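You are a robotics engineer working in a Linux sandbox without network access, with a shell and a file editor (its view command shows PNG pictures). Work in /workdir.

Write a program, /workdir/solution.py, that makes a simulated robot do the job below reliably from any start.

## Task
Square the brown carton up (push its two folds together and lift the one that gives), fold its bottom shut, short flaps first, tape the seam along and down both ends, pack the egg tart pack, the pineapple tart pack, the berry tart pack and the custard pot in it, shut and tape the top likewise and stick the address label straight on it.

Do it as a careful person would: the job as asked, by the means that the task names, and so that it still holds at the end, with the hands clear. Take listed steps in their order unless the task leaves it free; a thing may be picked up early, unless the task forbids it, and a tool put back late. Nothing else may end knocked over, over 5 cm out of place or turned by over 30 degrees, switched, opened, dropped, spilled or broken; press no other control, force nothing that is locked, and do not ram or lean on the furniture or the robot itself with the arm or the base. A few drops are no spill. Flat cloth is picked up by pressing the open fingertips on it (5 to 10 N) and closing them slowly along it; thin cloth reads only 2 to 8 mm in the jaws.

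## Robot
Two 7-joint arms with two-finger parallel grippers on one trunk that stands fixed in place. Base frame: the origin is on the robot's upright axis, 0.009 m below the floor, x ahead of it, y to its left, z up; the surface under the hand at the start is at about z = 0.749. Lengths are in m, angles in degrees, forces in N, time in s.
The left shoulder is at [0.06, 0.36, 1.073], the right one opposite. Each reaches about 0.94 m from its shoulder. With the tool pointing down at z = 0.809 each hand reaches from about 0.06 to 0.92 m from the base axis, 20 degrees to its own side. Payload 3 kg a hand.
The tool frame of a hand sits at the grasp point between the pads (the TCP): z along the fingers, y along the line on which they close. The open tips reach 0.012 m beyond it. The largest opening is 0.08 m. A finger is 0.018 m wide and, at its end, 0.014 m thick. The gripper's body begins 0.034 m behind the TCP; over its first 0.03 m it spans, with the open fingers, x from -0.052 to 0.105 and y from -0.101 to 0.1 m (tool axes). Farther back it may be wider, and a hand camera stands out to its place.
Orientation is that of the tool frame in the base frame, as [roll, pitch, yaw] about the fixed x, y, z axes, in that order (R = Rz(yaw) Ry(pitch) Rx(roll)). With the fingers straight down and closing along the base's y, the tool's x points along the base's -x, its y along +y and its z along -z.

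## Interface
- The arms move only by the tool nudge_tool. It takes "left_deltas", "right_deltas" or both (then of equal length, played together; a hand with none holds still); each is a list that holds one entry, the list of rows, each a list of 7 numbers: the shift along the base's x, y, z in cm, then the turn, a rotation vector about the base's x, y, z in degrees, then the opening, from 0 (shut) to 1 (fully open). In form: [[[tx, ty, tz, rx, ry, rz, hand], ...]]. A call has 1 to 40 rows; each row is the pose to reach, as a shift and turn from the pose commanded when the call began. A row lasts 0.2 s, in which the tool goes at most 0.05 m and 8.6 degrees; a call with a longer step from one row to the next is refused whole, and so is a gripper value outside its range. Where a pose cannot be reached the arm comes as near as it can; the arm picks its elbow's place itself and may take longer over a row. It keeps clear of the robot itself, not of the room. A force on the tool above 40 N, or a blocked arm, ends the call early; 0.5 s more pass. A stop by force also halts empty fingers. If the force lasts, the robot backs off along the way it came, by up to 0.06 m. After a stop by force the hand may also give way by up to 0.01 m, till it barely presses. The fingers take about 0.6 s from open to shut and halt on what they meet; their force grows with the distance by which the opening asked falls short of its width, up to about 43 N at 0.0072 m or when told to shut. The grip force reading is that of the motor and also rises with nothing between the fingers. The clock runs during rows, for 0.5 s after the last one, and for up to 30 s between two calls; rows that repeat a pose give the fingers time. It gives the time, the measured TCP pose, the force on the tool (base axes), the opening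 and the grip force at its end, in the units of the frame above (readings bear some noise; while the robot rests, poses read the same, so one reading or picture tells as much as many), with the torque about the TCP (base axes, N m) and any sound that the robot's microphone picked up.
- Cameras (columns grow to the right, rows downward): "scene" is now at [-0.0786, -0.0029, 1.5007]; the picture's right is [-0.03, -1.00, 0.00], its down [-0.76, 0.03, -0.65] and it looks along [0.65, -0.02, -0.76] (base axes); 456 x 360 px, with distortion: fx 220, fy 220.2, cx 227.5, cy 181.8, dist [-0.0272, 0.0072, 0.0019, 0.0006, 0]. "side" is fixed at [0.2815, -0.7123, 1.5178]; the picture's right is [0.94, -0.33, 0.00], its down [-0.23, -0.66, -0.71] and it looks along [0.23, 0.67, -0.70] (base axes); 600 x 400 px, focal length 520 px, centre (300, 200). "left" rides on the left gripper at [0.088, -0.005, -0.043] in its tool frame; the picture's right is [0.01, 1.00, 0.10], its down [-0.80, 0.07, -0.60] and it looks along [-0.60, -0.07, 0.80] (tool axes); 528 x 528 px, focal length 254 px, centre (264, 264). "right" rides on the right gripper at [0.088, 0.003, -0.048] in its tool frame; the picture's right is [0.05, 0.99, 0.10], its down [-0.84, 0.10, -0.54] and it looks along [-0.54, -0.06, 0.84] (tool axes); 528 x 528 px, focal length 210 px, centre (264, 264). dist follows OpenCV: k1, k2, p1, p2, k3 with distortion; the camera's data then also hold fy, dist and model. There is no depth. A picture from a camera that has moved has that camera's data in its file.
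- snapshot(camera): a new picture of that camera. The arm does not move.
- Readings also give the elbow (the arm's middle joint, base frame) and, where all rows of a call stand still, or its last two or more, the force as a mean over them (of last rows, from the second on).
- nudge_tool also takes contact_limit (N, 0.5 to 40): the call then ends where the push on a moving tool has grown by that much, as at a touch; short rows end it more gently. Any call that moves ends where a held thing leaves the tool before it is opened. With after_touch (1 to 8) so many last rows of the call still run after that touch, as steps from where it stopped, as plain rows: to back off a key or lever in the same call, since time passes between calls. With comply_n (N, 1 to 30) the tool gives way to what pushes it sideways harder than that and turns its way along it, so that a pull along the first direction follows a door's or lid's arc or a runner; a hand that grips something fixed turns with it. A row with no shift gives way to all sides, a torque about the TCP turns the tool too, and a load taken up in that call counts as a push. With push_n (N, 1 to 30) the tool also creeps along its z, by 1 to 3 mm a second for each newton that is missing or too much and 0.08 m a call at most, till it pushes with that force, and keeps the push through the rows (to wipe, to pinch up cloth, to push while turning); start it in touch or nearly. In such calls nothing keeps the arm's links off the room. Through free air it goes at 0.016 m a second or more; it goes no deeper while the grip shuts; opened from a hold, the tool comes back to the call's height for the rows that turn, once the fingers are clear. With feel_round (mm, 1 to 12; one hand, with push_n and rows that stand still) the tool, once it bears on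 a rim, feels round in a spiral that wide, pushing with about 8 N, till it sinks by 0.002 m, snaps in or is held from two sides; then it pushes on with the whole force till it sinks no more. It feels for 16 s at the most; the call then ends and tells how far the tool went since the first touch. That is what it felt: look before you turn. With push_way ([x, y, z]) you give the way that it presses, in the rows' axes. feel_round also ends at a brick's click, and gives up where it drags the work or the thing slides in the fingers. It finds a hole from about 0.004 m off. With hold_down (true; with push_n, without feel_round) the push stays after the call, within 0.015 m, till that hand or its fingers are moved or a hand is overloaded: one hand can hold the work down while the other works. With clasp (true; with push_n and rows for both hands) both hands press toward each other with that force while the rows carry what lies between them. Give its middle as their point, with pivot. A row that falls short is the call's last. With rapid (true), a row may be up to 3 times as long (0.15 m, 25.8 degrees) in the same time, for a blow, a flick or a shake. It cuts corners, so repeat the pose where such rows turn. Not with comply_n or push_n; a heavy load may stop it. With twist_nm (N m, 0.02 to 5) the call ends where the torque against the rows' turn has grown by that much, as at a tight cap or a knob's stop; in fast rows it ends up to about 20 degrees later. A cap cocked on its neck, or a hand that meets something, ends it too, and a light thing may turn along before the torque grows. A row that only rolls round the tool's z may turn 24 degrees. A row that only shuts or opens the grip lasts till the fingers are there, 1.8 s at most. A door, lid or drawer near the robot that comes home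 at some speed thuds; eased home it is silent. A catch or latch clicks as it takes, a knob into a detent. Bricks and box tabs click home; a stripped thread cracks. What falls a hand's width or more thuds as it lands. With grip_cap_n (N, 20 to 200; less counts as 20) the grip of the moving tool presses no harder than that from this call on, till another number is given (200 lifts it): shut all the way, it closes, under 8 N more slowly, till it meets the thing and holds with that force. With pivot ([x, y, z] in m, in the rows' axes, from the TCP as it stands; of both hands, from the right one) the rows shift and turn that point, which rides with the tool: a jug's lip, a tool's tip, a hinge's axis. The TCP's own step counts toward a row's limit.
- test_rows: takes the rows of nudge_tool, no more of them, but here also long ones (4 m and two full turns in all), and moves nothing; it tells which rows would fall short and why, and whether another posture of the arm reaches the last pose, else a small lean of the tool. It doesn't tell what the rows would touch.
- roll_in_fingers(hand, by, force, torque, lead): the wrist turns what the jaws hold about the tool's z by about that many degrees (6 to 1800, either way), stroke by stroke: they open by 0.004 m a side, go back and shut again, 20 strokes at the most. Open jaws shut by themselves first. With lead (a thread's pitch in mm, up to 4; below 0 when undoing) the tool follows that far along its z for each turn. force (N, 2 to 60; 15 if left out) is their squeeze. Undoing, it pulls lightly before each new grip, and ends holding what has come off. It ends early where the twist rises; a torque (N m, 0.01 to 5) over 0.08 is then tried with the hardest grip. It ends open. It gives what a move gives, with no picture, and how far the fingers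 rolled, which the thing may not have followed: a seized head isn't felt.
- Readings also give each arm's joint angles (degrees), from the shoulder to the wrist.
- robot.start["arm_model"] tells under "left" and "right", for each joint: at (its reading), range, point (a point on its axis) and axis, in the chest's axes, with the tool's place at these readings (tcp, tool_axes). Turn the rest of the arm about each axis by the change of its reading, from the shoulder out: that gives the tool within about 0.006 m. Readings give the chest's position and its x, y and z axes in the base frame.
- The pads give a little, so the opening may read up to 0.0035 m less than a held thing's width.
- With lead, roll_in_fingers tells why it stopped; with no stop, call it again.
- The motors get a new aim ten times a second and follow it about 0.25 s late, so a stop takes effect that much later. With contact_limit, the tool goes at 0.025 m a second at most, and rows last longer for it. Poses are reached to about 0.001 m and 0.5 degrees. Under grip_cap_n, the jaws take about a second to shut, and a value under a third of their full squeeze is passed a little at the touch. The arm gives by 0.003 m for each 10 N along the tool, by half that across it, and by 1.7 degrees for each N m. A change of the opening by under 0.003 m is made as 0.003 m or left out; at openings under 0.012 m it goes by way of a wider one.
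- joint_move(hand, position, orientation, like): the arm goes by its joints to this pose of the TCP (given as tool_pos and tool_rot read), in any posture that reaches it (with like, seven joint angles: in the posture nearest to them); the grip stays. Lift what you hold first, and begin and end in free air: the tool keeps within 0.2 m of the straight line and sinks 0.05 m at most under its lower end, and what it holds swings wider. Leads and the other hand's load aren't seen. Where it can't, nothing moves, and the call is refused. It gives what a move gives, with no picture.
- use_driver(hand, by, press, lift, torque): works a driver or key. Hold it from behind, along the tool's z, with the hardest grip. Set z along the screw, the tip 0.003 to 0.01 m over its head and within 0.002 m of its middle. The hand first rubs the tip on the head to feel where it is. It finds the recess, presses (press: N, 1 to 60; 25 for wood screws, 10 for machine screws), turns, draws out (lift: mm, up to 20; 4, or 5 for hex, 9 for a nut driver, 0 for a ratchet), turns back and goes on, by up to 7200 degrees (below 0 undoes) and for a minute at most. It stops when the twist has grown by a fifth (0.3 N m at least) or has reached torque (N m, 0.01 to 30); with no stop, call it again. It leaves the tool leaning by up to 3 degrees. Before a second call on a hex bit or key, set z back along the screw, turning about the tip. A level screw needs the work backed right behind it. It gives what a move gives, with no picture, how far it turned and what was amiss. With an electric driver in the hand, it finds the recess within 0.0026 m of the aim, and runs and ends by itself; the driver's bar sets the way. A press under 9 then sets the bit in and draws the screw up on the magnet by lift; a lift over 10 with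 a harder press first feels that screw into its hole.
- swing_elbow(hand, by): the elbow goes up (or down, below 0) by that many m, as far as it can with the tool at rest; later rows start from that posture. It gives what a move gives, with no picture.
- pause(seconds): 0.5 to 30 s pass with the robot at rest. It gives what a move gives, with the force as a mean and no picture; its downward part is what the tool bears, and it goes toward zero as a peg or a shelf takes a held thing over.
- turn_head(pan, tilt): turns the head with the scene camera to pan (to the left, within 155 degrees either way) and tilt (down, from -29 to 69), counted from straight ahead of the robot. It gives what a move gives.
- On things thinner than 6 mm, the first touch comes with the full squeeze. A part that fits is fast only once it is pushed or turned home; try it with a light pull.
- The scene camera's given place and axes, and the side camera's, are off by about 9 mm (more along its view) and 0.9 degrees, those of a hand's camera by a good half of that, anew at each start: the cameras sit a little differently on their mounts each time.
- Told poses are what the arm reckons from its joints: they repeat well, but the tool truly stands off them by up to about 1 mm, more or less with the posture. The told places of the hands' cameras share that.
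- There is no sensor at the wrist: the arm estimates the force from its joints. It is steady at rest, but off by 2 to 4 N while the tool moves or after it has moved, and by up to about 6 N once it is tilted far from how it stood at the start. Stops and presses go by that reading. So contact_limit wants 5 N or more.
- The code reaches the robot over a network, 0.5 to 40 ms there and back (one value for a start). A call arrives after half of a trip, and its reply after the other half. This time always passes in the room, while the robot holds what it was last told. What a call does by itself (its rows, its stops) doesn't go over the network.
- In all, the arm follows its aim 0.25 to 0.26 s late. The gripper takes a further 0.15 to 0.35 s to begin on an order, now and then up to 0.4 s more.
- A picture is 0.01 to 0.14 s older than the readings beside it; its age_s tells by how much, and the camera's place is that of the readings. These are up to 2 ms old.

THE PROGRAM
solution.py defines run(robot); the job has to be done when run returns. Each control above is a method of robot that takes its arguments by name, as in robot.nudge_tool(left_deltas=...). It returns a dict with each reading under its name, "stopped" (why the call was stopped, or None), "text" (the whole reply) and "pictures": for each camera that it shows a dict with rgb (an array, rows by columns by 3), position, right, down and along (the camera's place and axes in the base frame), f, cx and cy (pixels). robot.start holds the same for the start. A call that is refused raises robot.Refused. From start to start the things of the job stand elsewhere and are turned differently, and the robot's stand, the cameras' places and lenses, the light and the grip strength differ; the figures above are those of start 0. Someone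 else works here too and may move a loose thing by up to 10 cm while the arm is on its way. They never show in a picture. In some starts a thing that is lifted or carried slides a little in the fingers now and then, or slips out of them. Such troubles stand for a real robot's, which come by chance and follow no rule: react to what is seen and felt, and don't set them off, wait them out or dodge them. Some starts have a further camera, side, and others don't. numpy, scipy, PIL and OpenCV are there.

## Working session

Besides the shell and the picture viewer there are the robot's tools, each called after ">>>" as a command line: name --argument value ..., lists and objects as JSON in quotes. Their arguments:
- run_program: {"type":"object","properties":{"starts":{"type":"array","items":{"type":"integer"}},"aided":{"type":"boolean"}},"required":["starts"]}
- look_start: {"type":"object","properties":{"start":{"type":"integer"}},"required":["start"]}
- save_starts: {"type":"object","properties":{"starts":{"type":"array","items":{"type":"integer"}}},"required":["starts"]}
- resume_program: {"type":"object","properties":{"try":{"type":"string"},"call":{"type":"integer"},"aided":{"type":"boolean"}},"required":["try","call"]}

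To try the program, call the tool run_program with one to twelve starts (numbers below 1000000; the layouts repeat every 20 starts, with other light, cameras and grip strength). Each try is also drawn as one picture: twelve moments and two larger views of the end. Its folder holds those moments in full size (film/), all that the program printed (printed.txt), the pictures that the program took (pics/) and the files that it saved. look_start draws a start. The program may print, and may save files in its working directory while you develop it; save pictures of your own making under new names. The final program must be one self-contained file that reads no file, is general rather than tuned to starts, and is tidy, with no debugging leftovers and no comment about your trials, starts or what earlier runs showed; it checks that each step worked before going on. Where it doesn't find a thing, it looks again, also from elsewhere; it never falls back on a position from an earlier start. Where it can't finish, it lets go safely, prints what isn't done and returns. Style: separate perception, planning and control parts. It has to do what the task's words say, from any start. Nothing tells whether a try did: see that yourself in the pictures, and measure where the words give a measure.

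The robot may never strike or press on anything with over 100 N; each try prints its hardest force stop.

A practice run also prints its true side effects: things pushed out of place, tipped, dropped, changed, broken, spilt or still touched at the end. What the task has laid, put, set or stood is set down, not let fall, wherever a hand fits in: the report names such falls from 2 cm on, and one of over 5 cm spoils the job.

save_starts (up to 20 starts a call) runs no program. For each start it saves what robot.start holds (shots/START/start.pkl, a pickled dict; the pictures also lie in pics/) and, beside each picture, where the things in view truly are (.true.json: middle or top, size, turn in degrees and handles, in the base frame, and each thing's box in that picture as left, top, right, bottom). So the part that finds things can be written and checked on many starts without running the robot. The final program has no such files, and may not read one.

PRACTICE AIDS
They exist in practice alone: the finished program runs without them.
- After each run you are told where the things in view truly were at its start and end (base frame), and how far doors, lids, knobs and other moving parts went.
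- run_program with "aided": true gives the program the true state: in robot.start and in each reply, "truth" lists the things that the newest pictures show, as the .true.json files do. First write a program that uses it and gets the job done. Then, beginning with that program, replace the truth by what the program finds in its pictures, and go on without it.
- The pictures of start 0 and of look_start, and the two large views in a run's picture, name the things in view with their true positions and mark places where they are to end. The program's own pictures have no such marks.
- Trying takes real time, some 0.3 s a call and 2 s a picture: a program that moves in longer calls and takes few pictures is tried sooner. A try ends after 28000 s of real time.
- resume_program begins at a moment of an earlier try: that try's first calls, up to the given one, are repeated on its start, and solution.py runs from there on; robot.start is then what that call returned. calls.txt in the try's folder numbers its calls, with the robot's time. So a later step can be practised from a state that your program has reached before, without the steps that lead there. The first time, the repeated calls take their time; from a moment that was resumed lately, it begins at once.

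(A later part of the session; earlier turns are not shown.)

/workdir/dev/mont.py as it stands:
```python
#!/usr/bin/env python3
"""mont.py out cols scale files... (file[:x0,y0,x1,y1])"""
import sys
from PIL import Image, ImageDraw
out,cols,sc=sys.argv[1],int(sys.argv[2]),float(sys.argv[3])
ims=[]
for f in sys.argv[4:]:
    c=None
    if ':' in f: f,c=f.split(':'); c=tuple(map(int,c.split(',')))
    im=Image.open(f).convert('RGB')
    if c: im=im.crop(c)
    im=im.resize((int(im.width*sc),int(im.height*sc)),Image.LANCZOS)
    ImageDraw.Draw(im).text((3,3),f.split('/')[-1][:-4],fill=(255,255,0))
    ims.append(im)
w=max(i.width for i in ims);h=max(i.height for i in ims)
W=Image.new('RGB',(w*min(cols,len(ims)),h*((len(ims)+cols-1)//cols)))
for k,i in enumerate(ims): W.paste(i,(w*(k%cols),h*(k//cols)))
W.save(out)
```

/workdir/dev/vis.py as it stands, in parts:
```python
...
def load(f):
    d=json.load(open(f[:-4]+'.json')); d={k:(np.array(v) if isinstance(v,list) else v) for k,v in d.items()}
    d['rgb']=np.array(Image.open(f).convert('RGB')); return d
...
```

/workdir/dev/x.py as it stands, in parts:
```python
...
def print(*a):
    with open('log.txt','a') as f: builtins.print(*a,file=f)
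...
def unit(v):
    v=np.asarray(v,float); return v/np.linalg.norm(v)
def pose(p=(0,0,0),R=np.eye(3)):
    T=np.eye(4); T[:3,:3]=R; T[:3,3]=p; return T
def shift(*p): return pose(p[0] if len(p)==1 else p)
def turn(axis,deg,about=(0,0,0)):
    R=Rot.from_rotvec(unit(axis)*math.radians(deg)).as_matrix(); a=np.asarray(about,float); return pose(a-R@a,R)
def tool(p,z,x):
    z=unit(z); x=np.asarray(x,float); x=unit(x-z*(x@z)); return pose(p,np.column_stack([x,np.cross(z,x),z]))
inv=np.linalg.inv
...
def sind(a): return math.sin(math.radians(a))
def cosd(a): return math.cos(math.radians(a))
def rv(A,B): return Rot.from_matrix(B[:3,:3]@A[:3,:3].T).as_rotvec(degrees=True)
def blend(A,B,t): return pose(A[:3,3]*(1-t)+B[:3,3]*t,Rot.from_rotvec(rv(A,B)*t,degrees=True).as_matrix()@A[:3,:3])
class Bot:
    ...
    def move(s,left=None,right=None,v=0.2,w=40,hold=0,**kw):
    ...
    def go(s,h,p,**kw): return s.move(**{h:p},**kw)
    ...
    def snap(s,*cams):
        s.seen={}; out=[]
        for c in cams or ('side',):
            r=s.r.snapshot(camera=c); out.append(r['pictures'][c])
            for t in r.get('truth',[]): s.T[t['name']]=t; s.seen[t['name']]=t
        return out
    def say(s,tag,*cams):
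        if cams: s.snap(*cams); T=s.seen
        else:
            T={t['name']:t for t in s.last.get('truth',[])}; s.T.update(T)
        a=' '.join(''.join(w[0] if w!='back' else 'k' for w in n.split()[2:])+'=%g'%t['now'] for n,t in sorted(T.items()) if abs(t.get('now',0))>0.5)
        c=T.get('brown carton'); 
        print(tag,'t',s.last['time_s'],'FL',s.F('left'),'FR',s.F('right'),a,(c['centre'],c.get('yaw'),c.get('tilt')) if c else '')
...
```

>>> resume_program --try "013_start4" --call 15 --aided true

```text
start 4: the program ran to its end; ended at 98 s after 21 calls; force stops 1, the hardest at 46 N; side effects: none; picture: runs/014_start4/film.png
truly, at the start (base frame, m): brown carton middle [0.45, 0.073, 0.744], turned -92.0 degrees; egg tart pack middle [0.281, 0.254, 0.759], turned 102.0 degrees; brown carton inside top [0.405, 0.074, 0.825], turned -92.0 degrees; pineapple tart pack middle [0.394, 0.292, 0.759], turned 51.0 degrees; berry tart pack middle [0.653, 0.063, 0.759], turned -141.0 degrees; custard pot middle [0.586, 0.25, 0.77], turned -138.0 degrees; address label middle [0.822, -0.248, 0.817], turned -107.0 degrees; brown carton back wall middle [0.445, -0.087, 0.753], turned to 178.0 degrees (shut 90.0, open 0.0); brown carton back top flap middle [0.536, -0.09, 0.753], turned to 0.0 degrees (shut 90.0, open 0.0); brown carton right wall middle [0.443, -0.127, 0.746], turned to 2.0 degrees (shut 90.0, open 0.0); brown carton back bottom flap middle [0.353, -0.084, 0.753], turned to 0.0 degrees (shut 90.0, open 0.0); brown carton right bottom flap middle [0.356, -0.124, 0.746], turned to -0.0 degrees (shut 90.0, open 0.0); brown carton front top flap middle [0.541, 0.07, 0.744], turned to 0.0 degrees (shut 90.0, open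 0.0); brown carton left top flap middle [0.539, 0.11, 0.75], turned to 0.0 degrees (shut 90.0, open 0.0); brown carton left wall middle [0.451, 0.113, 0.75], turned to 2.0 degrees (shut 90.0, open 0.0); folded white t-shirt middle [0.446, 0.533, 0.791], turned -87.0 degrees
truly, at the end (base frame, m): brown carton middle [0.448, -0.019, 0.744], turned -92.0 degrees; egg tart pack middle [0.281, 0.254, 0.759], turned 102.0 degrees; pineapple tart pack middle [0.394, 0.292, 0.759], turned 51.0 degrees; berry tart pack middle [0.653, 0.063, 0.759], turned -141.0 degrees; custard pot middle [0.586, 0.25, 0.77], turned -138.0 degrees; address label middle [0.822, -0.248, 0.817], turned -107.0 degrees; brown carton right wall middle [0.444, -0.136, 0.826], turned to 93.4 degrees (shut 90.0, open 0.0); brown carton right bottom flap middle [0.357, -0.134, 0.825], turned to 0.0 degrees (shut 90.0, open 0.0); brown carton right top flap middle [0.532, -0.139, 0.825], turned to 0.0 degrees (shut 90.0, open 0.0); red tape gun middle [0.501, -0.306, 0.771], turned 5.0 degrees; brown carton back wall middle [0.448, -0.009, 0.907], turned to 86.6 degrees (shut 90.0, open 0.0); brown carton back bottom flap middle [0.357, -0.007, 0.907], turned to 0.0 degrees (shut 90.0, open 0.0); brown carton back top flap middle [0.539, -0.012, 0.907], turned to 0.0 degrees (shut 90.0, open 0.0); brown carton left wall middle [0.451, 0.107, 0.825], turned to 93.4 degrees (shut 90.0, open 0.0); brown carton left top flap middle [0.539, 0.105, 0.825], turned to -0.0 degrees (shut 90.0, open 0.0); brown carton left bottom flap middle [0.364, 0.11, 0.825], turned to -0.0 degrees (shut 90.0, open 0.0)
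truly, parts that move: brown carton back wall turns from 90 (shut) to 0 (open) degrees: 178 at the start, 45 to 178 on the way, 86.6 at the end; brown carton back top flap turns from 90 (shut) to 0 (open) degrees: 0 at the start, 0 to 0 on the way, 0 at the end; brown carton right wall turns from 90 (shut) to 0 (open) degrees: 2 at the start, 2 to 135 on the way, 93.4 at the end; brown carton back bottom flap turns from 90 (shut) to 0 (open) degrees: 0 at the start, 0 to 0 on the way, 0 at the end; brown carton right bottom flap turns from 90 (shut) to 0 (open) degrees: -0 at the start, -0 to -0 on the way, 0 at the end; brown carton front top flap turns from 90 (shut) to 0 (open) degrees: 0 at the start, 0 to 0.1 on the way, 0.1 at the end; brown carton left top flap turns from 90 (shut) to 0 (open) degrees: 0 at the start, 0 to 0 on the way, -0 at the end; brown carton left wall turns from 90 (shut) to 0 (open) degrees: 2 at the start, 2 to 135 on the way, 93.4 at the end
```

```bash
cd /workdir && cat $(dev/last)/log.txt | cut -c1-200
```

```text
start t 25.2 FL [-0.3 -2.1  1.4] FR [ 0.8 -6.3 11.8] kw=45 lw=135 rw=135 ([0.447, -0.022, 0.744], -92.0, 0)
rel t 60.8 FL [-0.4 -2.1  2.1] FR [-1.9 -3.2 10.4] kw=93.3 lw=86.7 rw=86.7 ([0.446, -0.024, 0.744], -92.0, 0)
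over t 64.6 FL [-0.3 -0.6  2.4] FR [ 0.9 -9.5 20.7] kw=45 lw=135 rw=135 ([0.448, -0.025, 0.744], -92.0, 0)
rel t 69.8 FL [-0.4 -0.3  1.4] FR [-2.5 -3.   9.9] kw=93.4 lw=86.6 rw=86.6 ([0.446, -0.027, 0.744], -92.0, 0)
over t 73.6 FL [0.4 0.7 1.4] FR [-1.3 -8.9 19.3] kw=45 lw=135 rw=135 ([0.448, -0.025, 0.744], -92.0, 0)
rel t 78.8 FL [-0.2 -0.5  3.2] FR [ 2.1 -2.9  9.7] kw=93 lw=87 rw=87 ([0.446, -0.028, 0.744], -92.0, 0)
over t 82.5 FL [ 0.  -0.4  1.9] FR [ 1.3 -7.9 18.3] kw=45 lw=135 rw=135 ([0.447, -0.024, 0.744], -92.0, 0)
rel t 87.7 FL [ 0.9 -2.1  1.9] FR [-1.6 -3.8 10.3] kw=93.2 lw=86.8 rw=86.8 ([0.445, -0.028, 0.744], -92.0, 0)
over t 91.5 FL [ 1.  -1.   2.1] FR [ 1.4 -9.7 18.2] kw=45 lw=135 rw=135 ([0.446, -0.025, 0.744], -92.0, 0)
   ! stopped stopped in row 3 (right hand): the force on the tool passed its limit at 46 N (the readings are from after the stop); the commanded pose is now the measured one
hard t 92.8 FL [ 0.8 -0.5  0. ] FR [ 1.7 -3.3  2.4] kw=45 lw=135 rw=135 ([0.448, -0.017, 0.744], -92.0, 0)
rel t 98.0 FL [-0.2 -0.4 -0.4] FR [ 1.3 -2.5  0.2] kw=86.6 lw=93.4 rw=93.4 ([0.448, -0.019, 0.744], -92.0, 0)
```

```bash
cd /workdir && cat > solution.py <<'E'
import sys; sys.path.insert(0,'/workdir/dev')
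from x import *
def run(robot):
    b=Bot(robot)
    C=pose([0.45,0.073,0.7422])@turn(Z,-92)
    def R(u,z,lean,d=0.007): return C@shift(u,0,z)@turn(Y,lean)@tool([0,0,0],-Z,X)@shift(0.009,0,-0.012+d)
    def P(a,press=0): return R(0.12+0.13*(1-cosd(80))+(0.16-press)*cosd(a)+0.004,0.008+(0.16-press)*sind(a),-45)
    b.say('start')
    def rel():
        b.go('right',[P(a,-0.002) for a in range(130,99,-10)]+[P(90,-0.005),P(80,-0.02)],v=0.05,hold=2); b.say('rel','side')
    def over():
        b.go('right',[P(72,-0.004),P(82,-0.001)]+[P(a,0.001) for a in (90,100,110,120,130,138.5)],v=0.06,hold=2); b.say('over','side')
    for t in (2,5,10,30,30,30):
        robot.pause(seconds=t); rel()
        over()
    rel()
    for i in range(2): robot.pause(seconds=30); b.say('rest','side')
E
```

```text
(no output)
```

>>> resume_program --try "013_start4" --call 15 --aided true

```text
start 4: the program ran to its end; ended at 262 s after 36 calls; force stops 0; side effects: none; picture: runs/015_start4/film.png
truly, at the start (base frame, m): brown carton middle [0.45, 0.073, 0.744], turned -92.0 degrees; egg tart pack middle [0.281, 0.254, 0.759], turned 102.0 degrees; brown carton inside top [0.405, 0.074, 0.825], turned -92.0 degrees; pineapple tart pack middle [0.394, 0.292, 0.759], turned 51.0 degrees; berry tart pack middle [0.653, 0.063, 0.759], turned -141.0 degrees; custard pot middle [0.586, 0.25, 0.77], turned -138.0 degrees; address label middle [0.822, -0.248, 0.817], turned -107.0 degrees; brown carton back wall middle [0.445, -0.087, 0.753], turned to 178.0 degrees (shut 90.0, open 0.0); brown carton back top flap middle [0.536, -0.09, 0.753], turned to 0.0 degrees (shut 90.0, open 0.0); brown carton right wall middle [0.443, -0.127, 0.746], turned to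 2.0 degrees (shut 90.0, open 0.0); brown carton back bottom flap middle [0.353, -0.084, 0.753], turned to 0.0 degrees (shut 90.0, open 0.0); brown carton right bottom flap middle [0.356, -0.124, 0.746], turned to -0.0 degrees (shut 90.0, open 0.0); brown carton front top flap middle [0.541, 0.07, 0.744], turned to 0.0 degrees (shut 90.0, open 0.0); brown carton left top flap middle [0.539, 0.11, 0.75], turned to 0.0 degrees (shut 90.0, open 0.0); brown carton left wall middle [0.451, 0.113, 0.75], turned to 2.0 degrees (shut 90.0, open 0.0); folded white t-shirt middle [0.446, 0.533, 0.791], turned -87.0 degrees
truly, at the end (base frame, m): brown carton middle [0.443, -0.027, 0.744], turned -92.0 degrees; egg tart pack middle [0.281, 0.254, 0.759], turned 102.0 degrees; pineapple tart pack middle [0.394, 0.292, 0.759], turned 51.0 degrees; berry tart pack middle [0.653, 0.063, 0.759], turned -141.0 degrees; custard pot middle [0.586, 0.25, 0.77], turned -138.0 degrees; address label middle [0.822, -0.248, 0.817], turned -107.0 degrees; brown carton right wall middle [0.44, -0.144, 0.826], turned to 93.4 degrees (shut 90.0, open 0.0); brown carton right top flap middle [0.527, -0.147, 0.825], turned to 0.0 degrees (shut 90.0, open 0.0); brown carton right bottom flap middle [0.352, -0.141, 0.825], turned to 0.0 degrees (shut 90.0, open 0.0); brown carton back wall middle [0.444, -0.018, 0.907], turned to 86.6 degrees (shut 90.0, open 0.0); brown carton back top flap middle [0.535, -0.021, 0.907], turned to 0.0 degrees (shut 90.0, open 0.0); brown carton back bottom flap middle [0.352, -0.015, 0.907], turned to 0.0 degrees (shut 90.0, open 0.0); red tape gun middle [0.501, -0.306, 0.771], turned 5.0 degrees; brown carton left wall middle [0.448, 0.099, 0.825], turned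 to 93.4 degrees (shut 90.0, open 0.0); brown carton front top flap middle [0.535, -0.03, 0.744], turned to 0.0 degrees (shut 90.0, open 0.0); brown carton front bottom flap middle [0.352, -0.024, 0.744], turned to 0.1 degrees (shut 90.0, open 0.0)
truly, parts that move: brown carton back wall turns from 90 (shut) to 0 (open) degrees: 178 at the start, 45 to 178 on the way, 86.6 at the end; brown carton back top flap turns from 90 (shut) to 0 (open) degrees: 0 at the start, 0 to 0 on the way, 0 at the end; brown carton right wall turns from 90 (shut) to 0 (open) degrees: 2 at the start, 2 to 135 on the way, 93.4 at the end; brown carton back bottom flap turns from 90 (shut) to 0 (open) degrees: 0 at the start, 0 to 0 on the way, 0 at the end; brown carton right bottom flap turns from 90 (shut) to 0 (open) degrees: -0 at the start, -0 to -0 on the way, 0 at the end; brown carton front top flap turns from 90 (shut) to 0 (open) degrees: 0 at the start, 0 to 0 on the way, 0 at the end; brown carton left top flap turns from 90 (shut) to 0 (open) degrees: 0 at the start, 0 to 0 on the way, -0 at the end; brown carton left wall turns from 90 (shut) to 0 (open) degrees: 2 at the start, 2 to 135 on the way, 93.4 at the end
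```

```bash
cd /workdir && cat $(dev/last)/log.txt | cut -c1-200
```

```text
start t 25.2 FL [-0.3 -2.1  1.4] FR [ 0.8 -6.3 11.8] kw=45 lw=135 rw=135 ([0.447, -0.022, 0.744], -92.0, 0)
rel t 32.4 FL [-0.3 -1.6  1.4] FR [ 1.8 -2.  -0.7] kw=94.1 lw=85.9 rw=85.9 ([0.446, -0.025, 0.744], -92.0, 0)
over t 37.8 FL [ 0.7 -1.9  0.8] FR [ 0.4 -8.9 11.8] kw=45 lw=135 rw=135 ([0.447, -0.025, 0.744], -92.0, 0)
rel t 48.1 FL [ 0.7 -1.6  1.4] FR [ 1.1 -2.3 -0.6] kw=87.4 lw=92.6 rw=92.6 ([0.446, -0.028, 0.744], -92.0, 0)
over t 53.5 FL [ 1.  -0.9  1.9] FR [ 1.2 -9.1 15.7] kw=45 lw=135 rw=135 ([0.447, -0.025, 0.744], -92.0, 0)
rel t 68.8 FL [ 1.4 -0.1  1.4] FR [ 2.2 -3.   0.6] kw=86.6 lw=93.4 rw=93.4 ([0.446, -0.028, 0.744], -92.0, 0)
over t 74.2 FL [ 2.7 -0.4  1.7] FR [ 1.9 -7.5 16.3] kw=45 lw=135 rw=135 ([0.446, -0.026, 0.744], -92.0, 0)
rel t 109.5 FL [ 1.4 -0.6  0.6] FR [ 1.6 -2.2 -0.6] kw=86.6 lw=93.4 rw=93.4 ([0.445, -0.027, 0.744], -92.0, 0)
over t 114.8 FL [-1.3 -2.4  2.2] FR [ 0.  -8.7 14.6] kw=45 lw=135 rw=135 ([0.446, -0.025, 0.744], -92.0, 0)
rel t 150.2 FL [-2.5 -3.4  2.4] FR [ 0.  -2.4  0.1] kw=86.6 lw=93.4 rw=93.4 ([0.445, -0.026, 0.744], -92.0, 0)
over t 155.5 FL [-1.1 -3.7  1.2] FR [ 0.9 -7.7 14.9] kw=45 lw=135 rw=135 ([0.446, -0.025, 0.744], -92.0, 0)
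rel t 190.8 FL [-1.4 -4.8  0.6] FR [ 1.1 -3.2 -0.5] kw=86.6 lw=93.4 rw=93.4 ([0.444, -0.027, 0.744], -92.0, 0)
over t 196.2 FL [-1.1 -2.8  1.5] FR [ 0.8 -8.1 16.4] kw=45 lw=135 rw=135 ([0.444, -0.026, 0.744], -92.0, 0)
rel t 201.0 FL [-0.5 -2.2  2. ] FR [ 1.2 -3.2  0.1] kw=86.6 lw=93.4 rw=93.4 ([0.443, -0.027, 0.744], -92.0, 0)
rest t 201.0 FL [-0.5 -2.2  2. ] FR [ 1.2 -3.2  0.1] kw=86.6 lw=93.4 rw=93.4 ([0.443, -0.027, 0.744], -92.0, 0)
rest t 201.0 FL [-0.5 -2.2  2. ] FR [ 1.2 -3.2  0.1] kw=86.6 lw=93.4 rw=93.4 ([0.443, -0.027, 0.744], -92.0, 0)
```

```bash
cd /workdir
for r in 002_start0 003_start0 006_start3 007_start3; do echo $r $(ls runs/$r/pics | grep png | tr '\n' ' '); done; python3 dev/mont.py v/a.png 4 0.8 runs/003_start0/pics/*_right.png
```

```text
002_start0 000_left.png 000_right.png 000_scene.png 000_side.png 003_left.png 006_left.png 008_left.png 010_left.png 014_right.png 016_right.png 019_right.png 021_right.png 023_right.png 026_right.png 028_right.png 031_right.png
003_start0 000_left.png 000_right.png 000_scene.png 000_side.png 003_right.png 006_right.png 008_right.png 010_right.png 013_right.png 015_right.png 018_right.png 020_right.png 022_right.png 026_left.png 029_left.png
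006_start3 000_left.png 000_right.png 000_scene.png 000_side.png 020_left.png 021_right.png
007_start3 000_left.png 000_right.png 000_scene.png 000_side.png 051_side.png 052_scene.png 057_side.png 058_scene.png 060_side.png 062_side.png
```

View /workdir/v/a.png

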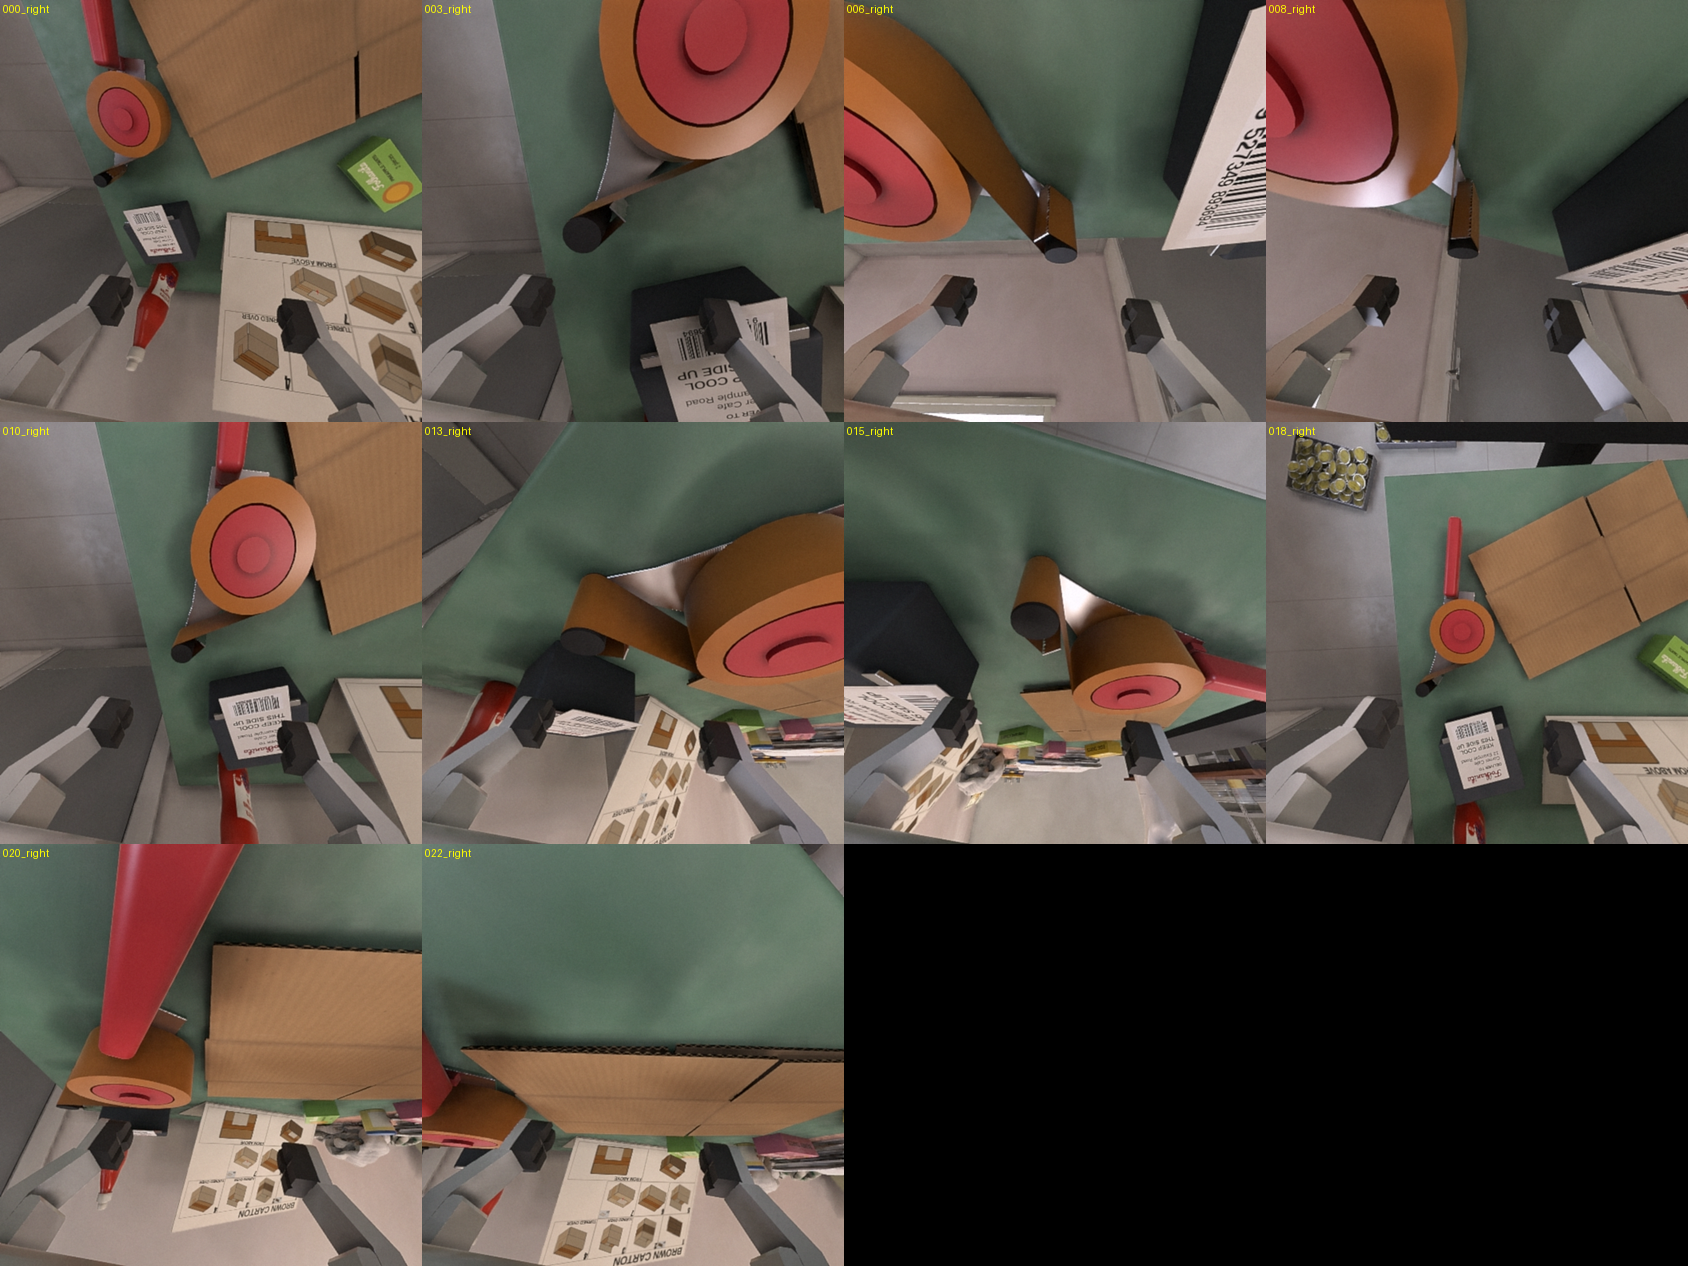

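```bash
cd /workdir
python3 - <<'E'
import pickle,numpy as np
np.set_printoptions(precision=4,suppress=True,linewidth=160)
d=pickle.load(open('shots/4/start.pkl','rb'))
print([k for k in d])
for h in ('left','right'):
    m=d['arm_model'][h]
    for k,v in m.items():
        if isinstance(v,list) and isinstance(v[0],dict):
            for j in v: print(j)
        else: print(k,v)
print([k for k in d['arm_model']])
E
```

```text
['stopped', 'text', 'time_s', 'left_tool_pos', 'left_tool_rot', 'left_wrist_force', 'left_ft_torque', 'left_gripper_width', 'left_grip_force', 'left_joint angles', 'left_elbow', 'right_tool_pos', 'right_tool_rot', 'right_wrist_force', 'right_ft_torque', 'right_gripper_width', 'right_grip_force', 'right_joint angles', 'right_elbow', 'chest position', 'chest axes', 'head pan, tilt', 'pictures', 'arm_model']
at [3.35, -6.08, 3.26, 134.36, 0.43, 51.71, 6.35]
range [[-164.0, 164.0], [-99.0, 99.0], [-164.0, 164.0], [6.0, 174.0], [-164.0, 164.0], [-33.0, 179.0], [-209.0, 119.0]]
point [[0.06, 0.36, 0.0], [0.06, 0.36, 0.0], [0.0266, 0.362, 0.3142], [0.1081, 0.3525, 0.3229], [0.4584, 0.3131, 0.1498], [0.4584, 0.3131, 0.1498], [0.5459, 0.3034, 0.0428]]
axis [[0.0, 0.0, -1.0], [0.0584, 0.9983, 0.0], [0.1058, -0.0062, -0.9944], [0.1148, 0.9934, 0.006], [-0.7802, 0.0864, 0.6196], [0.1101, 0.9939, 0.0001], [-0.0001, -0.0001, 1.0]]
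slides [False, False, False, False, False, False, False]
tcp [0.5459, 0.3034, -0.0572]
tool_axes [[-1.0, -0.0004, -0.0001], [-0.0004, 1.0, 0.0001], [0.0001, 0.0001, -1.0]]
at [30.63, -3.09, 4.29, 128.72, 0.29, 54.41, 34.79]
range [[-164.0, 164.0], [-99.0, 99.0], [-164.0, 164.0], [6.0, 174.0], [-164.0, 164.0], [-33.0, 179.0], [-209.0, 119.0]]
point [[0.06, -0.36, 0.0], [0.06, -0.36, 0.0], [0.0454, -0.3687, 0.3155], [0.1129, -0.3215, 0.32], [0.4086, -0.1159, 0.1633], [0.4086, -0.1159, 0.1633], [0.4808, -0.0658, 0.0562]]
axis [[0.0, 0.0, 1.0], [-0.5095, 0.8605, 0.0], [-0.0463, -0.0274, 0.9985], [-0.5723, 0.8201, -0.004], [0.6678, 0.4632, -0.5827], [-0.5699, 0.8217, 0.0001], [-0.0008, -0.0004, -1.0]]
slides [False, False, False, False, False, False, False]
tcp [0.4807, -0.0659, -0.0438]
tool_axes [[-1.0, 0.0008, 0.0008], [0.0008, 1.0, -0.0004], [-0.0008, -0.0004, -1.0]]
['left', 'right']
```

```bash
cd /workdir && cat > dev/kin.py <<'E'
"""offline FR3 model in the robot's own joint readings"""
from x import *
LO=np.array([-164,-99,-164,6,-164,-33,-209.]); HI=np.array([164,99,164,174,164,179,119.])
def Rz(a):
    c,s=math.cos(a),math.sin(a); return np.array([[c,-s,0],[s,c,0],[0,0,1]])
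def Ry(a):
    c,s=math.cos(a),math.sin(a); return np.array([[c,0,s],[0,1,0],[-s,0,c]])
def fk(h,q):
    m=-1 if h=='left' else 1; q=np.radians(q)
    p=np.array([0.06,-m*0.36,1.073]); P=[];A=[]
    P.append(p);A.append(m*Z); R=Rz(m*q[0])
    P.append(p);A.append(R[:,1]); R=R@Ry(q[1])
    p=p+0.316*R[:,2]; P.append(p);A.append(m*R[:,2]); R=R@Rz(m*q[2])
    p=p+0.0825*R[:,0]; P.append(p);A.append(R[:,1]); R=R@Ry(q[3])
    p=p-0.0825*R[:,0]+0.384*R[:,2]; P.append(p);A.append(m*R[:,2]); R=R@Rz(m*q[4])
    P.append(p);A.append(R[:,1]); R=R@Ry(q[5])
    p=p-0.088*R[:,0]; P.append(p);A.append(m*R[:,2]); R=R@Rz(m*q[6])
    return pose(p+0.207*R[:,2],R),np.array(P),np.array(A)
def ik(h,T,q,n=40,ns=0.3):
    q=np.array(q,float)
    for i in range(n):
        F,P,A=fk(h,q)
        e=np.r_[T[:3,3]-F[:3,3],np.radians(rv(F,T))*0.3]
        J=np.r_[np.cross(A,F[:3,3]-P).T,A.T*0.3]
        Ji=J.T@np.linalg.inv(J@J.T+1e-4*np.eye(6))
        g=np.exp((LO-q)/20)-np.exp((q-HI)/20)
        d=Ji@e+(ns*(np.eye(7)-Ji@J)@g if i<n-3 else 0)
        d*=min(1,0.3/max(1e-9,abs(d).max()))
        q=np.clip(q+np.degrees(d),LO,HI)
    return q,np.linalg.norm(e)
def margin(q): return min((q-LO).min(),(HI-q).min())
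Q0=[10,-5,0,125,0,58,10]
def follow(h,poses,q=Q0,n=6):
    out=[]; cur=fk(h,q)[0]
    for T in poses:
        k=max(1,int(np.linalg.norm(rv(cur,T))/10),int(np.linalg.norm(T[:3,3]-cur[:3,3])/0.04)); worst=999;we=0
        for i in range(1,k+1):
            q,e=ik(h,blend(cur,T,i/k),q,n); worst=min(worst,margin(q)); we=max(we,e)
        out.append((q,e,worst,we)); cur=T
    return out
def show(h,poses,q=Q0):
    for q,e,w,we in follow(h,poses,q):
        F,P,A=fk(h,q); builtins.print(h,np.round(q),'err %.3f/%.3f margin %.0f/%.0f'%(e,we,margin(q),w),'elbow',P[3].round(2),'wrist',P[4].round(2))
    return q
E
cd dev && python3 - <<'E'
from kin import *
from builtins import print
print(fk('left',[3.35, -6.08, 3.26, 134.36, 0.43, 51.71, 6.35])[0], fk('right',[30.63, -3.09, 4.29, 128.72, 0.29, 54.41, 34.79])[0])
zt=.742
for cx in (.45,.6):
 for e in (0,20,45):
  for cam in (1,-1):
    print('cx',cx,'elev',e,'cam',cam)
    for h,s in (('left',1),):
        C=shift(cx,0,zt+.12)
        H0=tool([0,s*.12,0],[0,-s*cosd(e),-sind(e)],cam*Z)
        pre=tool([cx,s*.25,1.0],-Z,[0,-s*cam,0])
        show(h,[pre]+[C@turn(Y,f)@H0 for f in (0,-45,-90,0,45,90)])
E
```

```text
[[-1.     -0.0004  0.      0.5459]
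 [-0.0004  1.      0.0001  0.3034]
 [-0.      0.0001 -1.      1.0158]
 [ 0.      0.      0.      1.    ]] [[-1.      0.0008 -0.0007  0.4807]
 [ 0.0008  1.     -0.0004 -0.0658]
 [ 0.0007 -0.0004 -1.      1.0292]
 [ 0.      0.      0.      1.    ]]
cx 0.45 elev 0 cam 1
left [ -1. -20.  17. 150.   8.  49. 100.] err 0.000/0.000 margin 19/19 elbow [0.03 0.34 1.4 ] wrist [0.36 0.27 1.21]
left [  3.  29.   2. 141.  95.  88.  10.] err 0.000/0.000 margin 33/21 elbow [0.28 0.34 1.31] wrist [0.43 0.33 0.95]
left [  3.  29.   2. 141.  94.  88. -35.] err 0.000/0.000 margin 33/33 elbow [0.28 0.35 1.31] wrist [0.43 0.33 0.95]
left [  2.  29.   3. 141.  94.  88. -80.] err 0.000/0.000 margin 33/33 elbow [0.28 0.35 1.31] wrist [0.43 0.33 0.95]
left [ -1.  29.   6. 141.  94.  87.  10.] err 0.000/0.000 margin 33/33 elbow [0.28 0.35 1.31] wrist [0.43 0.33 0.95]
left [ -2.  29.   7. 141.  93.  86.  55.] err 0.000/0.000 margin 33/33 elbow [0.28 0.36 1.31] wrist [0.43 0.33 0.95]
left [ -4.  29.   8. 141.  93.  85. 100.] err 0.000/0.000 margin 19/19 elbow [0.28 0.36 1.31] wrist [0.43 0.33 0.95]
cx 0.45 elev 0 cam -1
left [ 20. -19.  -4. 150.  -2.  49. -73.] err 0.000/0.000 margin 24/24 elbow [0.04 0.37 1.4 ] wrist [0.37 0.28 1.21]
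left [  30.   31.  -24.  141.  101.  100. -168.] err 0.000/0.000 margin 33/20 elbow [0.27 0.27 1.3 ] wrist [0.43 0.33 0.95]
left [  33.   32.  -27.  141.  102.  102. -209.] err 0.020/0.020 margin 0/0 elbow [0.27 0.27 1.3 ] wrist [0.43 0.33 0.95]
left [  64.   49.  -55.  143.  118.  124. -209.] err 0.222/0.222 margin 0/0 elbow [0.24 0.15 1.24] wrist [0.42 0.33 0.95]
left [  62.   47.  -53.  143.  116.  121. -162.] err 0.000/0.098 margin 31/0 elbow [0.24 0.16 1.25] wrist [0.42 0.33 0.95]
left [  49.   38.  -42.  142.  109.  112. -121.] err 0.000/0.000 margin 32/32 elbow [0.26 0.21 1.28] wrist [0.43 0.33 0.95]
left [ 41.  34. -34. 141. 105. 106. -77.] err 0.000/0.000 margin 33/32 elbow [0.27 0.24 1.3 ] wrist [0.43 0.33 0.95]
cx 0.45 elev 20 cam 1
left [ -1. -20.  17. 150.   8.  49. 100.] err 0.000/0.000 margin 19/19 elbow [0.03 0.34 1.4 ] wrist [0.36 0.27 1.21]
left [  7.  17.   5. 145.  94.  66.  19.] err 0.000/0.000 margin 29/21 elbow [0.23 0.33 1.35] wrist [0.42 0.29 1.01]
left [  6.  17.   6. 150. 112.  69. -35.] err 0.000/0.000 margin 24/24 elbow [0.23 0.33 1.35] wrist [0.39 0.29 1.  ]
left [  2.  25.   6. 151. 117.  86. -87.] err 0.000/0.000 margin 23/22 elbow [0.27 0.34 1.33] wrist [0.38 0.31 0.95]
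left [  0.  17.  11. 145.  93.  64.  19.] err 0.000/0.000 margin 29/22 elbow [0.23 0.34 1.35] wrist [0.42 0.29 1.01]
left [ -1.  25.   9. 136.  77.  76.  67.] err 0.000/0.000 margin 38/31 elbow [0.27 0.35 1.33] wrist [0.47 0.3  0.99]
left [ -1.  34.   5. 129.  74.  92. 107.] err 0.000/0.000 margin 12/12 elbow [0.31 0.35 1.29] wrist [0.5  0.32 0.95]
cx 0.45 elev 20 cam -1
left [ 20. -19.  -4. 150.  -2.  49. -73.] err 0.000/0.000 margin 24/24 elbow [0.04 0.37 1.4 ] wrist [0.37 0.28 1.21]
left [  36.   19.  -24.  145.   98.   74. -160.] err 0.000/0.000 margin 29/20 elbow [0.22 0.29 1.35] wrist [0.42 0.29 1.01]
left [  40.   19.  -27.  151.  116.   78. -209.] err 0.015/0.015 margin 0/0 elbow [0.21 0.28 1.35] wrist [0.38 0.29 0.99]
left [  94.   67.  -59.  158.  164.  125. -209.] err 0.107/0.139 margin 0/0 elbow [0.11 0.05 1.16] wrist [0.31 0.29 0.92]
left [  79.   41.  -66.  146.  112.  100. -155.] err 0.000/0.034 margin 28/0 elbow [0.18 0.15 1.29] wrist [0.41 0.29 1.01]
left [  61.   39.  -53.  136.   95.  106. -115.] err 0.000/0.000 margin 38/30 elbow [0.23 0.18 1.29] wrist [0.47 0.3  0.99]
left [ 44.  44. -40. 128.  90. 117. -76.] err 0.000/0.000 margin 46/40 elbow [0.29 0.21 1.26] wrist [0.5  0.32 0.95]
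cx 0.45 elev 45 cam 1
left [ -1. -20.  17. 150.   8.  49. 100.] err 0.000/0.000 margin 19/19 elbow [0.03 0.34 1.4 ] wrist [0.36 0.27 1.21]
left [ 11.   9.  12. 146.  85.  39.  37.] err 0.000/0.000 margin 28/21 elbow [0.18 0.32 1.37] wrist [0.4  0.22 1.06]
left [ 13.   8.  12. 153. 142.  43. -43.] err 0.000/0.000 margin 21/21 elbow [0.18 0.32 1.38] wrist [0.36 0.22 1.04]
left [  6.  22.  12. 160. 152.  90. -95.] err 0.000/0.000 margin 12/9 elbow [0.25 0.32 1.33] wrist [0.31 0.27 0.95]
left [ -3.  10.  26. 146.  84.  37.  37.] err 0.000/0.000 margin 28/10 elbow [0.19 0.33 1.37] wrist [0.4  0.22 1.06]
left [ -4.  23.  18. 130.  52.  68.  85.] err 0.000/0.000 margin 34/30 elbow [0.26 0.35 1.33] wrist [0.5  0.26 1.03]
left [  3.  42.   5. 112.  54. 103. 113.] err 0.000/0.000 margin 6/6 elbow [0.33 0.34 1.25] wrist [0.57 0.29 0.94]
cx 0.45 elev 45 cam -1
left [ 20. -19.  -4. 150.  -2.  49. -73.] err 0.000/0.000 margin 24/24 elbow [0.04 0.37 1.4 ] wrist [0.37 0.28 1.21]
left [  39.    9.  -16.  146.   87.   43. -144.] err 0.000/0.000 margin 28/21 elbow [0.18 0.3  1.37] wrist [0.4  0.22 1.06]
left [  48.    8.  -22.  154.  142.   46. -209.] err 0.052/0.052 margin 0/0 elbow [0.16 0.29 1.38] wrist [0.35 0.22 1.04]
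left [ 106.   45.  -58.  165.  164.   91. -209.] err 0.210/0.210 margin 0/0 elbow [0.06 0.1  1.27] wrist [0.25 0.23 0.95]
left [  95.   30.  -74.  146.   99.   66. -143.] err 0.000/0.130 margin 28/0 elbow [0.12 0.18 1.34] wrist [0.4  0.22 1.06]
left [  66.   38.  -56.  127.   75.   97. -107.] err 0.000/0.000 margin 47/32 elbow [0.22 0.18 1.29] wrist [0.51 0.25 1.04]
left [ 41.  51. -37. 109.  71. 125. -77.] err 0.000/0.000 margin 48/48 elbow [0.31 0.21 1.22] wrist [0.58 0.28 0.95]
cx 0.6 elev 0 cam 1
left [ 11.   5.   0. 123.  -0.  52. 102.] err 0.000/0.000 margin 17/17 elbow [0.17 0.34 1.38] wrist [0.51 0.27 1.21]
left [ -8.  42.  12. 114.  88.  82.  24.] err 0.000/0.000 margin 57/28 elbow [0.33 0.38 1.25] wrist [0.56 0.33 0.94]
left [ -8.  42.  13. 114.  88.  82. -21.] err 0.000/0.000 margin 57/57 elbow [0.33 0.38 1.25] wrist [0.56 0.33 0.94]
left [ -9.  42.  14. 114.  88.  81. -66.] err 0.000/0.000 margin 57/57 elbow [0.33 0.38 1.25] wrist [0.56 0.33 0.94]
left [ -9.  42.  13. 114.  88.  81.  24.] err 0.000/0.000 margin 57/57 elbow [0.33 0.38 1.25] wrist [0.56 0.33 0.94]
left [ -8.  42.  13. 114.  88.  81.  69.] err 0.000/0.000 margin 50/50 elbow [0.33 0.38 1.25] wrist [0.56 0.33 0.94]
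left [ -8.  42.  13. 114.  88.  82. 114.] err 0.000/0.000 margin 5/5 elbow [0.33 0.38 1.25] wrist [0.56 0.33 0.94]
cx 0.6 elev 0 cam -1
left [ 11.   5.   0. 123.  -0.  52. -78.] err 0.000/0.000 margin 51/49 elbow [0.17 0.34 1.38] wrist [0.51 0.27 1.21]
left [ -10.   42.   14.  114.   87.   81. -156.] err 0.000/0.000 margin 53/48 elbow [0.33 0.38 1.25] wrist [0.56 0.33 0.94]
left [ -11.   42.   16.  114.   87.   80. -200.] err 0.000/0.000 margin 9/9 elbow [0.33 0.39 1.25] wrist [0.56 0.33 0.94]
left [ -18.   44.   23.  114.   83.   76. -209.] err 0.189/0.189 margin 0/0 elbow [0.33 0.41 1.25] wrist [0.56 0.33 0.94]
left [ -26.   47.   32.  115.   78.   70. -154.] err 0.000/0.129 margin 52/0 elbow [0.33 0.44 1.24] wrist [0.56 0.33 0.94]
left [ -23.   46.   29.  115.   80.   72. -110.] err 0.000/0.000 margin 53/52 elbow [0.33 0.43 1.24] wrist [0.56 0.33 0.94]
left [-20.  45.  26. 114.  81.  74. -65.] err 0.000/0.000 margin 54/53 elbow [0.33 0.42 1.24] wrist [0.56 0.33 0.94]
cx 0.6 elev 20 cam 1
left [ 11.   5.   0. 123.  -0.  52. 102.] err 0.000/0.000 margin 17/17 elbow [0.17 0.34 1.38] wrist [0.51 0.27 1.21]
left [ -3.  33.  12. 118.  83.  64.  32.] err 0.000/0.000 margin 56/27 elbow [0.3  0.35 1.3 ] wrist [0.55 0.29 1.  ]
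left [ -5.  31.  15. 125. 102.  61. -24.] err 0.000/0.000 margin 49/49 elbow [0.29 0.36 1.3 ] wrist [0.52 0.29 0.99]
left [ -9.  36.  16. 126. 111.  74. -76.] err 0.000/0.000 margin 48/48 elbow [0.31 0.38 1.28] wrist [0.51 0.31 0.95]
left [ -6.  33.  15. 118.  81.  62.  32.] err 0.000/0.000 margin 56/48 elbow [0.3  0.36 1.29] wrist [0.55 0.29 1.  ]
left [ -4.  40.  11. 108.  70.  78.  81.] err 0.000/0.000 margin 38/38 elbow [0.33 0.36 1.26] wrist [0.6  0.31 0.98]
left [  0.  49.   3.  98.  74.  97. 119.] err 0.014/0.014 margin 0/0 elbow [0.35 0.35 1.22] wrist [0.63 0.33 0.94]
cx 0.6 elev 20 cam -1
left [ 11.   5.   0. 123.  -0.  52. -78.] err 0.000/0.000 margin 51/49 elbow [0.17 0.34 1.38] wrist [0.51 0.27 1.21]
left [  -5.   33.   14.  118.   82.   62. -148.] err 0.000/0.000 margin 56/48 elbow [0.3  0.36 1.29] wrist [0.55 0.29 1.  ]
left [  -7.   31.   16.  125.  101.   61. -204.] err 0.000/0.000 margin 5/5 elbow [0.29 0.36 1.3 ] wrist [0.52 0.29 0.99]
left [  20.   36.  -13.  127.  120.   88. -209.] err 0.220/0.220 margin 0/0 elbow [0.3  0.29 1.28] wrist [0.5  0.3  0.95]
left [  47.   42.  -43.  119.  103.   90. -147.] err 0.000/0.142 margin 55/0 elbow [0.27 0.21 1.27] wrist [0.55 0.29 1.  ]
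left [  35.   46.  -34.  107.   91.  101. -103.] err 0.000/0.000 margin 53/53 elbow [0.31 0.24 1.24] wrist [0.6  0.31 0.99]
left [ 23.  52. -24.  98.  89. 112. -60.] err 0.000/0.000 margin 47/47 elbow [0.35 0.28 1.21] wrist [0.63 0.33 0.94]
cx 0.6 elev 45 cam 1
left [ 11.   5.   0. 123.  -0.  52. 102.] err 0.000/0.000 margin 17/17 elbow [0.17 0.34 1.38] wrist [0.51 0.27 1.21]
left [  4.  26.  13. 121.  66.  42.  50.] err 0.000/0.000 margin 53/27 elbow [0.27 0.33 1.32] wrist [0.53 0.23 1.05]
left [  2.  24.  18. 128. 126.  34. -34.] err 0.000/0.000 margin 38/38 elbow [0.26 0.33 1.33] wrist [0.49 0.21 1.04]
left [ -2.  32.  15. 136. 145.  74. -89.] err 0.000/0.000 margin 19/19 elbow [0.29 0.35 1.3 ] wrist [0.45 0.27 0.95]
left [ -4.  27.  21. 121.  63.  39.  52.] err 0.000/0.000 margin 53/19 elbow [0.27 0.34 1.32] wrist [0.53 0.23 1.05]
left [ 0. 41. 10. 98. 46. 80. 94.] err 0.000/0.000 margin 25/25 elbow [0.33 0.34 1.26] wrist [0.64 0.27 1.02]
left [ 10.  63.  -7.  71.  64. 120. 119.] err 0.039/0.039 margin 0/0 elbow [0.38 0.32 1.14] wrist [0.71 0.3  0.93]
cx 0.6 elev 45 cam -1
left [ 11.   5.   0. 123.  -0.  52. -78.] err 0.000/0.000 margin 51/49 elbow [0.17 0.34 1.38] wrist [0.51 0.27 1.21]
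left [   1.   26.   15.  121.   65.   41. -129.] err 0.000/0.000 margin 53/48 elbow [0.27 0.33 1.32] wrist [0.53 0.23 1.05]
left [   6.   23.   13.  128.  127.   36. -209.] err 0.017/0.017 margin 0/0 elbow [0.26 0.32 1.33] wrist [0.49 0.21 1.04]
left [  84.   58.  -57.  141.  164.   90. -209.] err 0.130/0.136 margin 0/0 elbow [0.16 0.08 1.2 ] wrist [0.4  0.22 0.93]
left [  68.   44.  -59.  120.   95.   75. -135.] err 0.000/0.055 margin 54/0 elbow [0.22 0.15 1.27] wrist [0.54 0.22 1.05]
left [ 44.  52. -45.  95.  76. 104. -97.] err 0.000/0.000 margin 47/47 elbow [0.31 0.21 1.22] wrist [0.65 0.26 1.03]
left [ 20.  66. -24.  70.  76. 129. -56.] err 0.000/0.000 margin 33/33 elbow [0.37 0.28 1.13] wrist [0.71 0.3  0.94]
```

```bash
cd /workdir
cat > dev/e.py <<'E'
from x import *
def box(b,cams=('side','scene')):
    """frame at the middle of the tube: x=u, y=v(top), z=front->back"""
    b.snap(*cams); T=b.seen
    g=lambda n: np.array(T[n]['centre']) if n in T else None
    f,k,l,r=[g('brown carton'+n) for n in ('',' back wall',' left wall',' right wall')]
    c=(l+r)/2 if l is not None and r is not None else (f+k)/2
    u=unit(r-c if r is not None else c-l); w=k-c if k is not None else c-f
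    w=unit(w-u*(w@u)); return pose(c,np.column_stack([u,np.cross(w,u),w]))
def roll(b,c,u,off,f0,f1,target,zt,e=25,half=0.12,yaw=0):
    """c middle, off contact offset (world), hands turn about -u from f0 to f1"""
    H={h:turn(-u,f0)@tool([0,0,0],-s*u*cosd(e)-Z*sind(e),Z)@shift(-0.009,0,-0.012) for h,s in (('left',-1),('right',1))}
    P=lambda gap,up=0,M=np.eye(4):[M@shift(c+off+s*u*(half+gap)+up*Z)@H[h] for h,s in (('left',-1),('right',1))]
    b.op={'left':0.015,'right':0.015}
    b.move(*P(0.05,0.1)); b.move(*P(0.03)); b.move(*P(0.004),v=0.05,hold=1); F0=b.F('left')-b.F('right'); b.say('pre')
    for gap in np.arange(0.002,-0.012,-0.002):
        b.move(*P(gap),v=0.03,hold=1); f=-(b.F('left')-b.F('right')-F0)@u/2; print(gap,f)
        if f>8: break
    Ms=[shift((target-c)*t+Z*0.06)@turn(Z,yaw*t,c)@turn(-u,(f1-f0)*t,c) for t in np.linspace(0,1,10)]
    W=[P(gap,0,M) for M in Ms]; b.move([w[0] for w in W],[w[1] for w in W],v=0.1,w=30); b.say('rolled','side')
    M=shift(-0.06*Z)@Ms[-1]; b.move(*P(gap,0,M),v=0.05,hold=1); b.say('down','side')
    b.move(*P(0.03,0,M),v=0.05); b.move(*[shift(0.1*Z)@p for p in P(0.06,0,M)]); b.say('free','side','scene')
E
cat > solution.py <<'E'
import sys; sys.path.insert(0,'/workdir/dev')
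from e import *
def run(robot):
    b=Bot(robot); zt=0.7422
    C=pose([0.45,0.073,0.7422])@turn(Z,-92)
    def R(u,z,lean,d=0.007): return C@shift(u,0,z)@turn(Y,lean)@tool([0,0,0],-Z,X)@shift(0.009,0,-0.012+d)
    def P(a,press=0): return R(0.12+0.13*(1-cosd(80))+(0.16-press)*cosd(a)+0.004,0.008+(0.16-press)*sind(a),-45)
    robot.pause(seconds=4)
    b.go('right',[P(a,-0.002) for a in range(130,99,-10)]+[P(90,-0.005),P(80,-0.02),P(70,-0.06)],v=0.05,hold=2); b.say('rel')
    B=box(b); print(B)
    c=B[:3,3]; u=B[:3,0]
    roll(b,c,u,0.035*Z-0.02*B[:3,1],-45,45,np.array([0.47,-0.02,zt+0.131]),zt)
    print(box(b))
E
```

```text
(no output)
```

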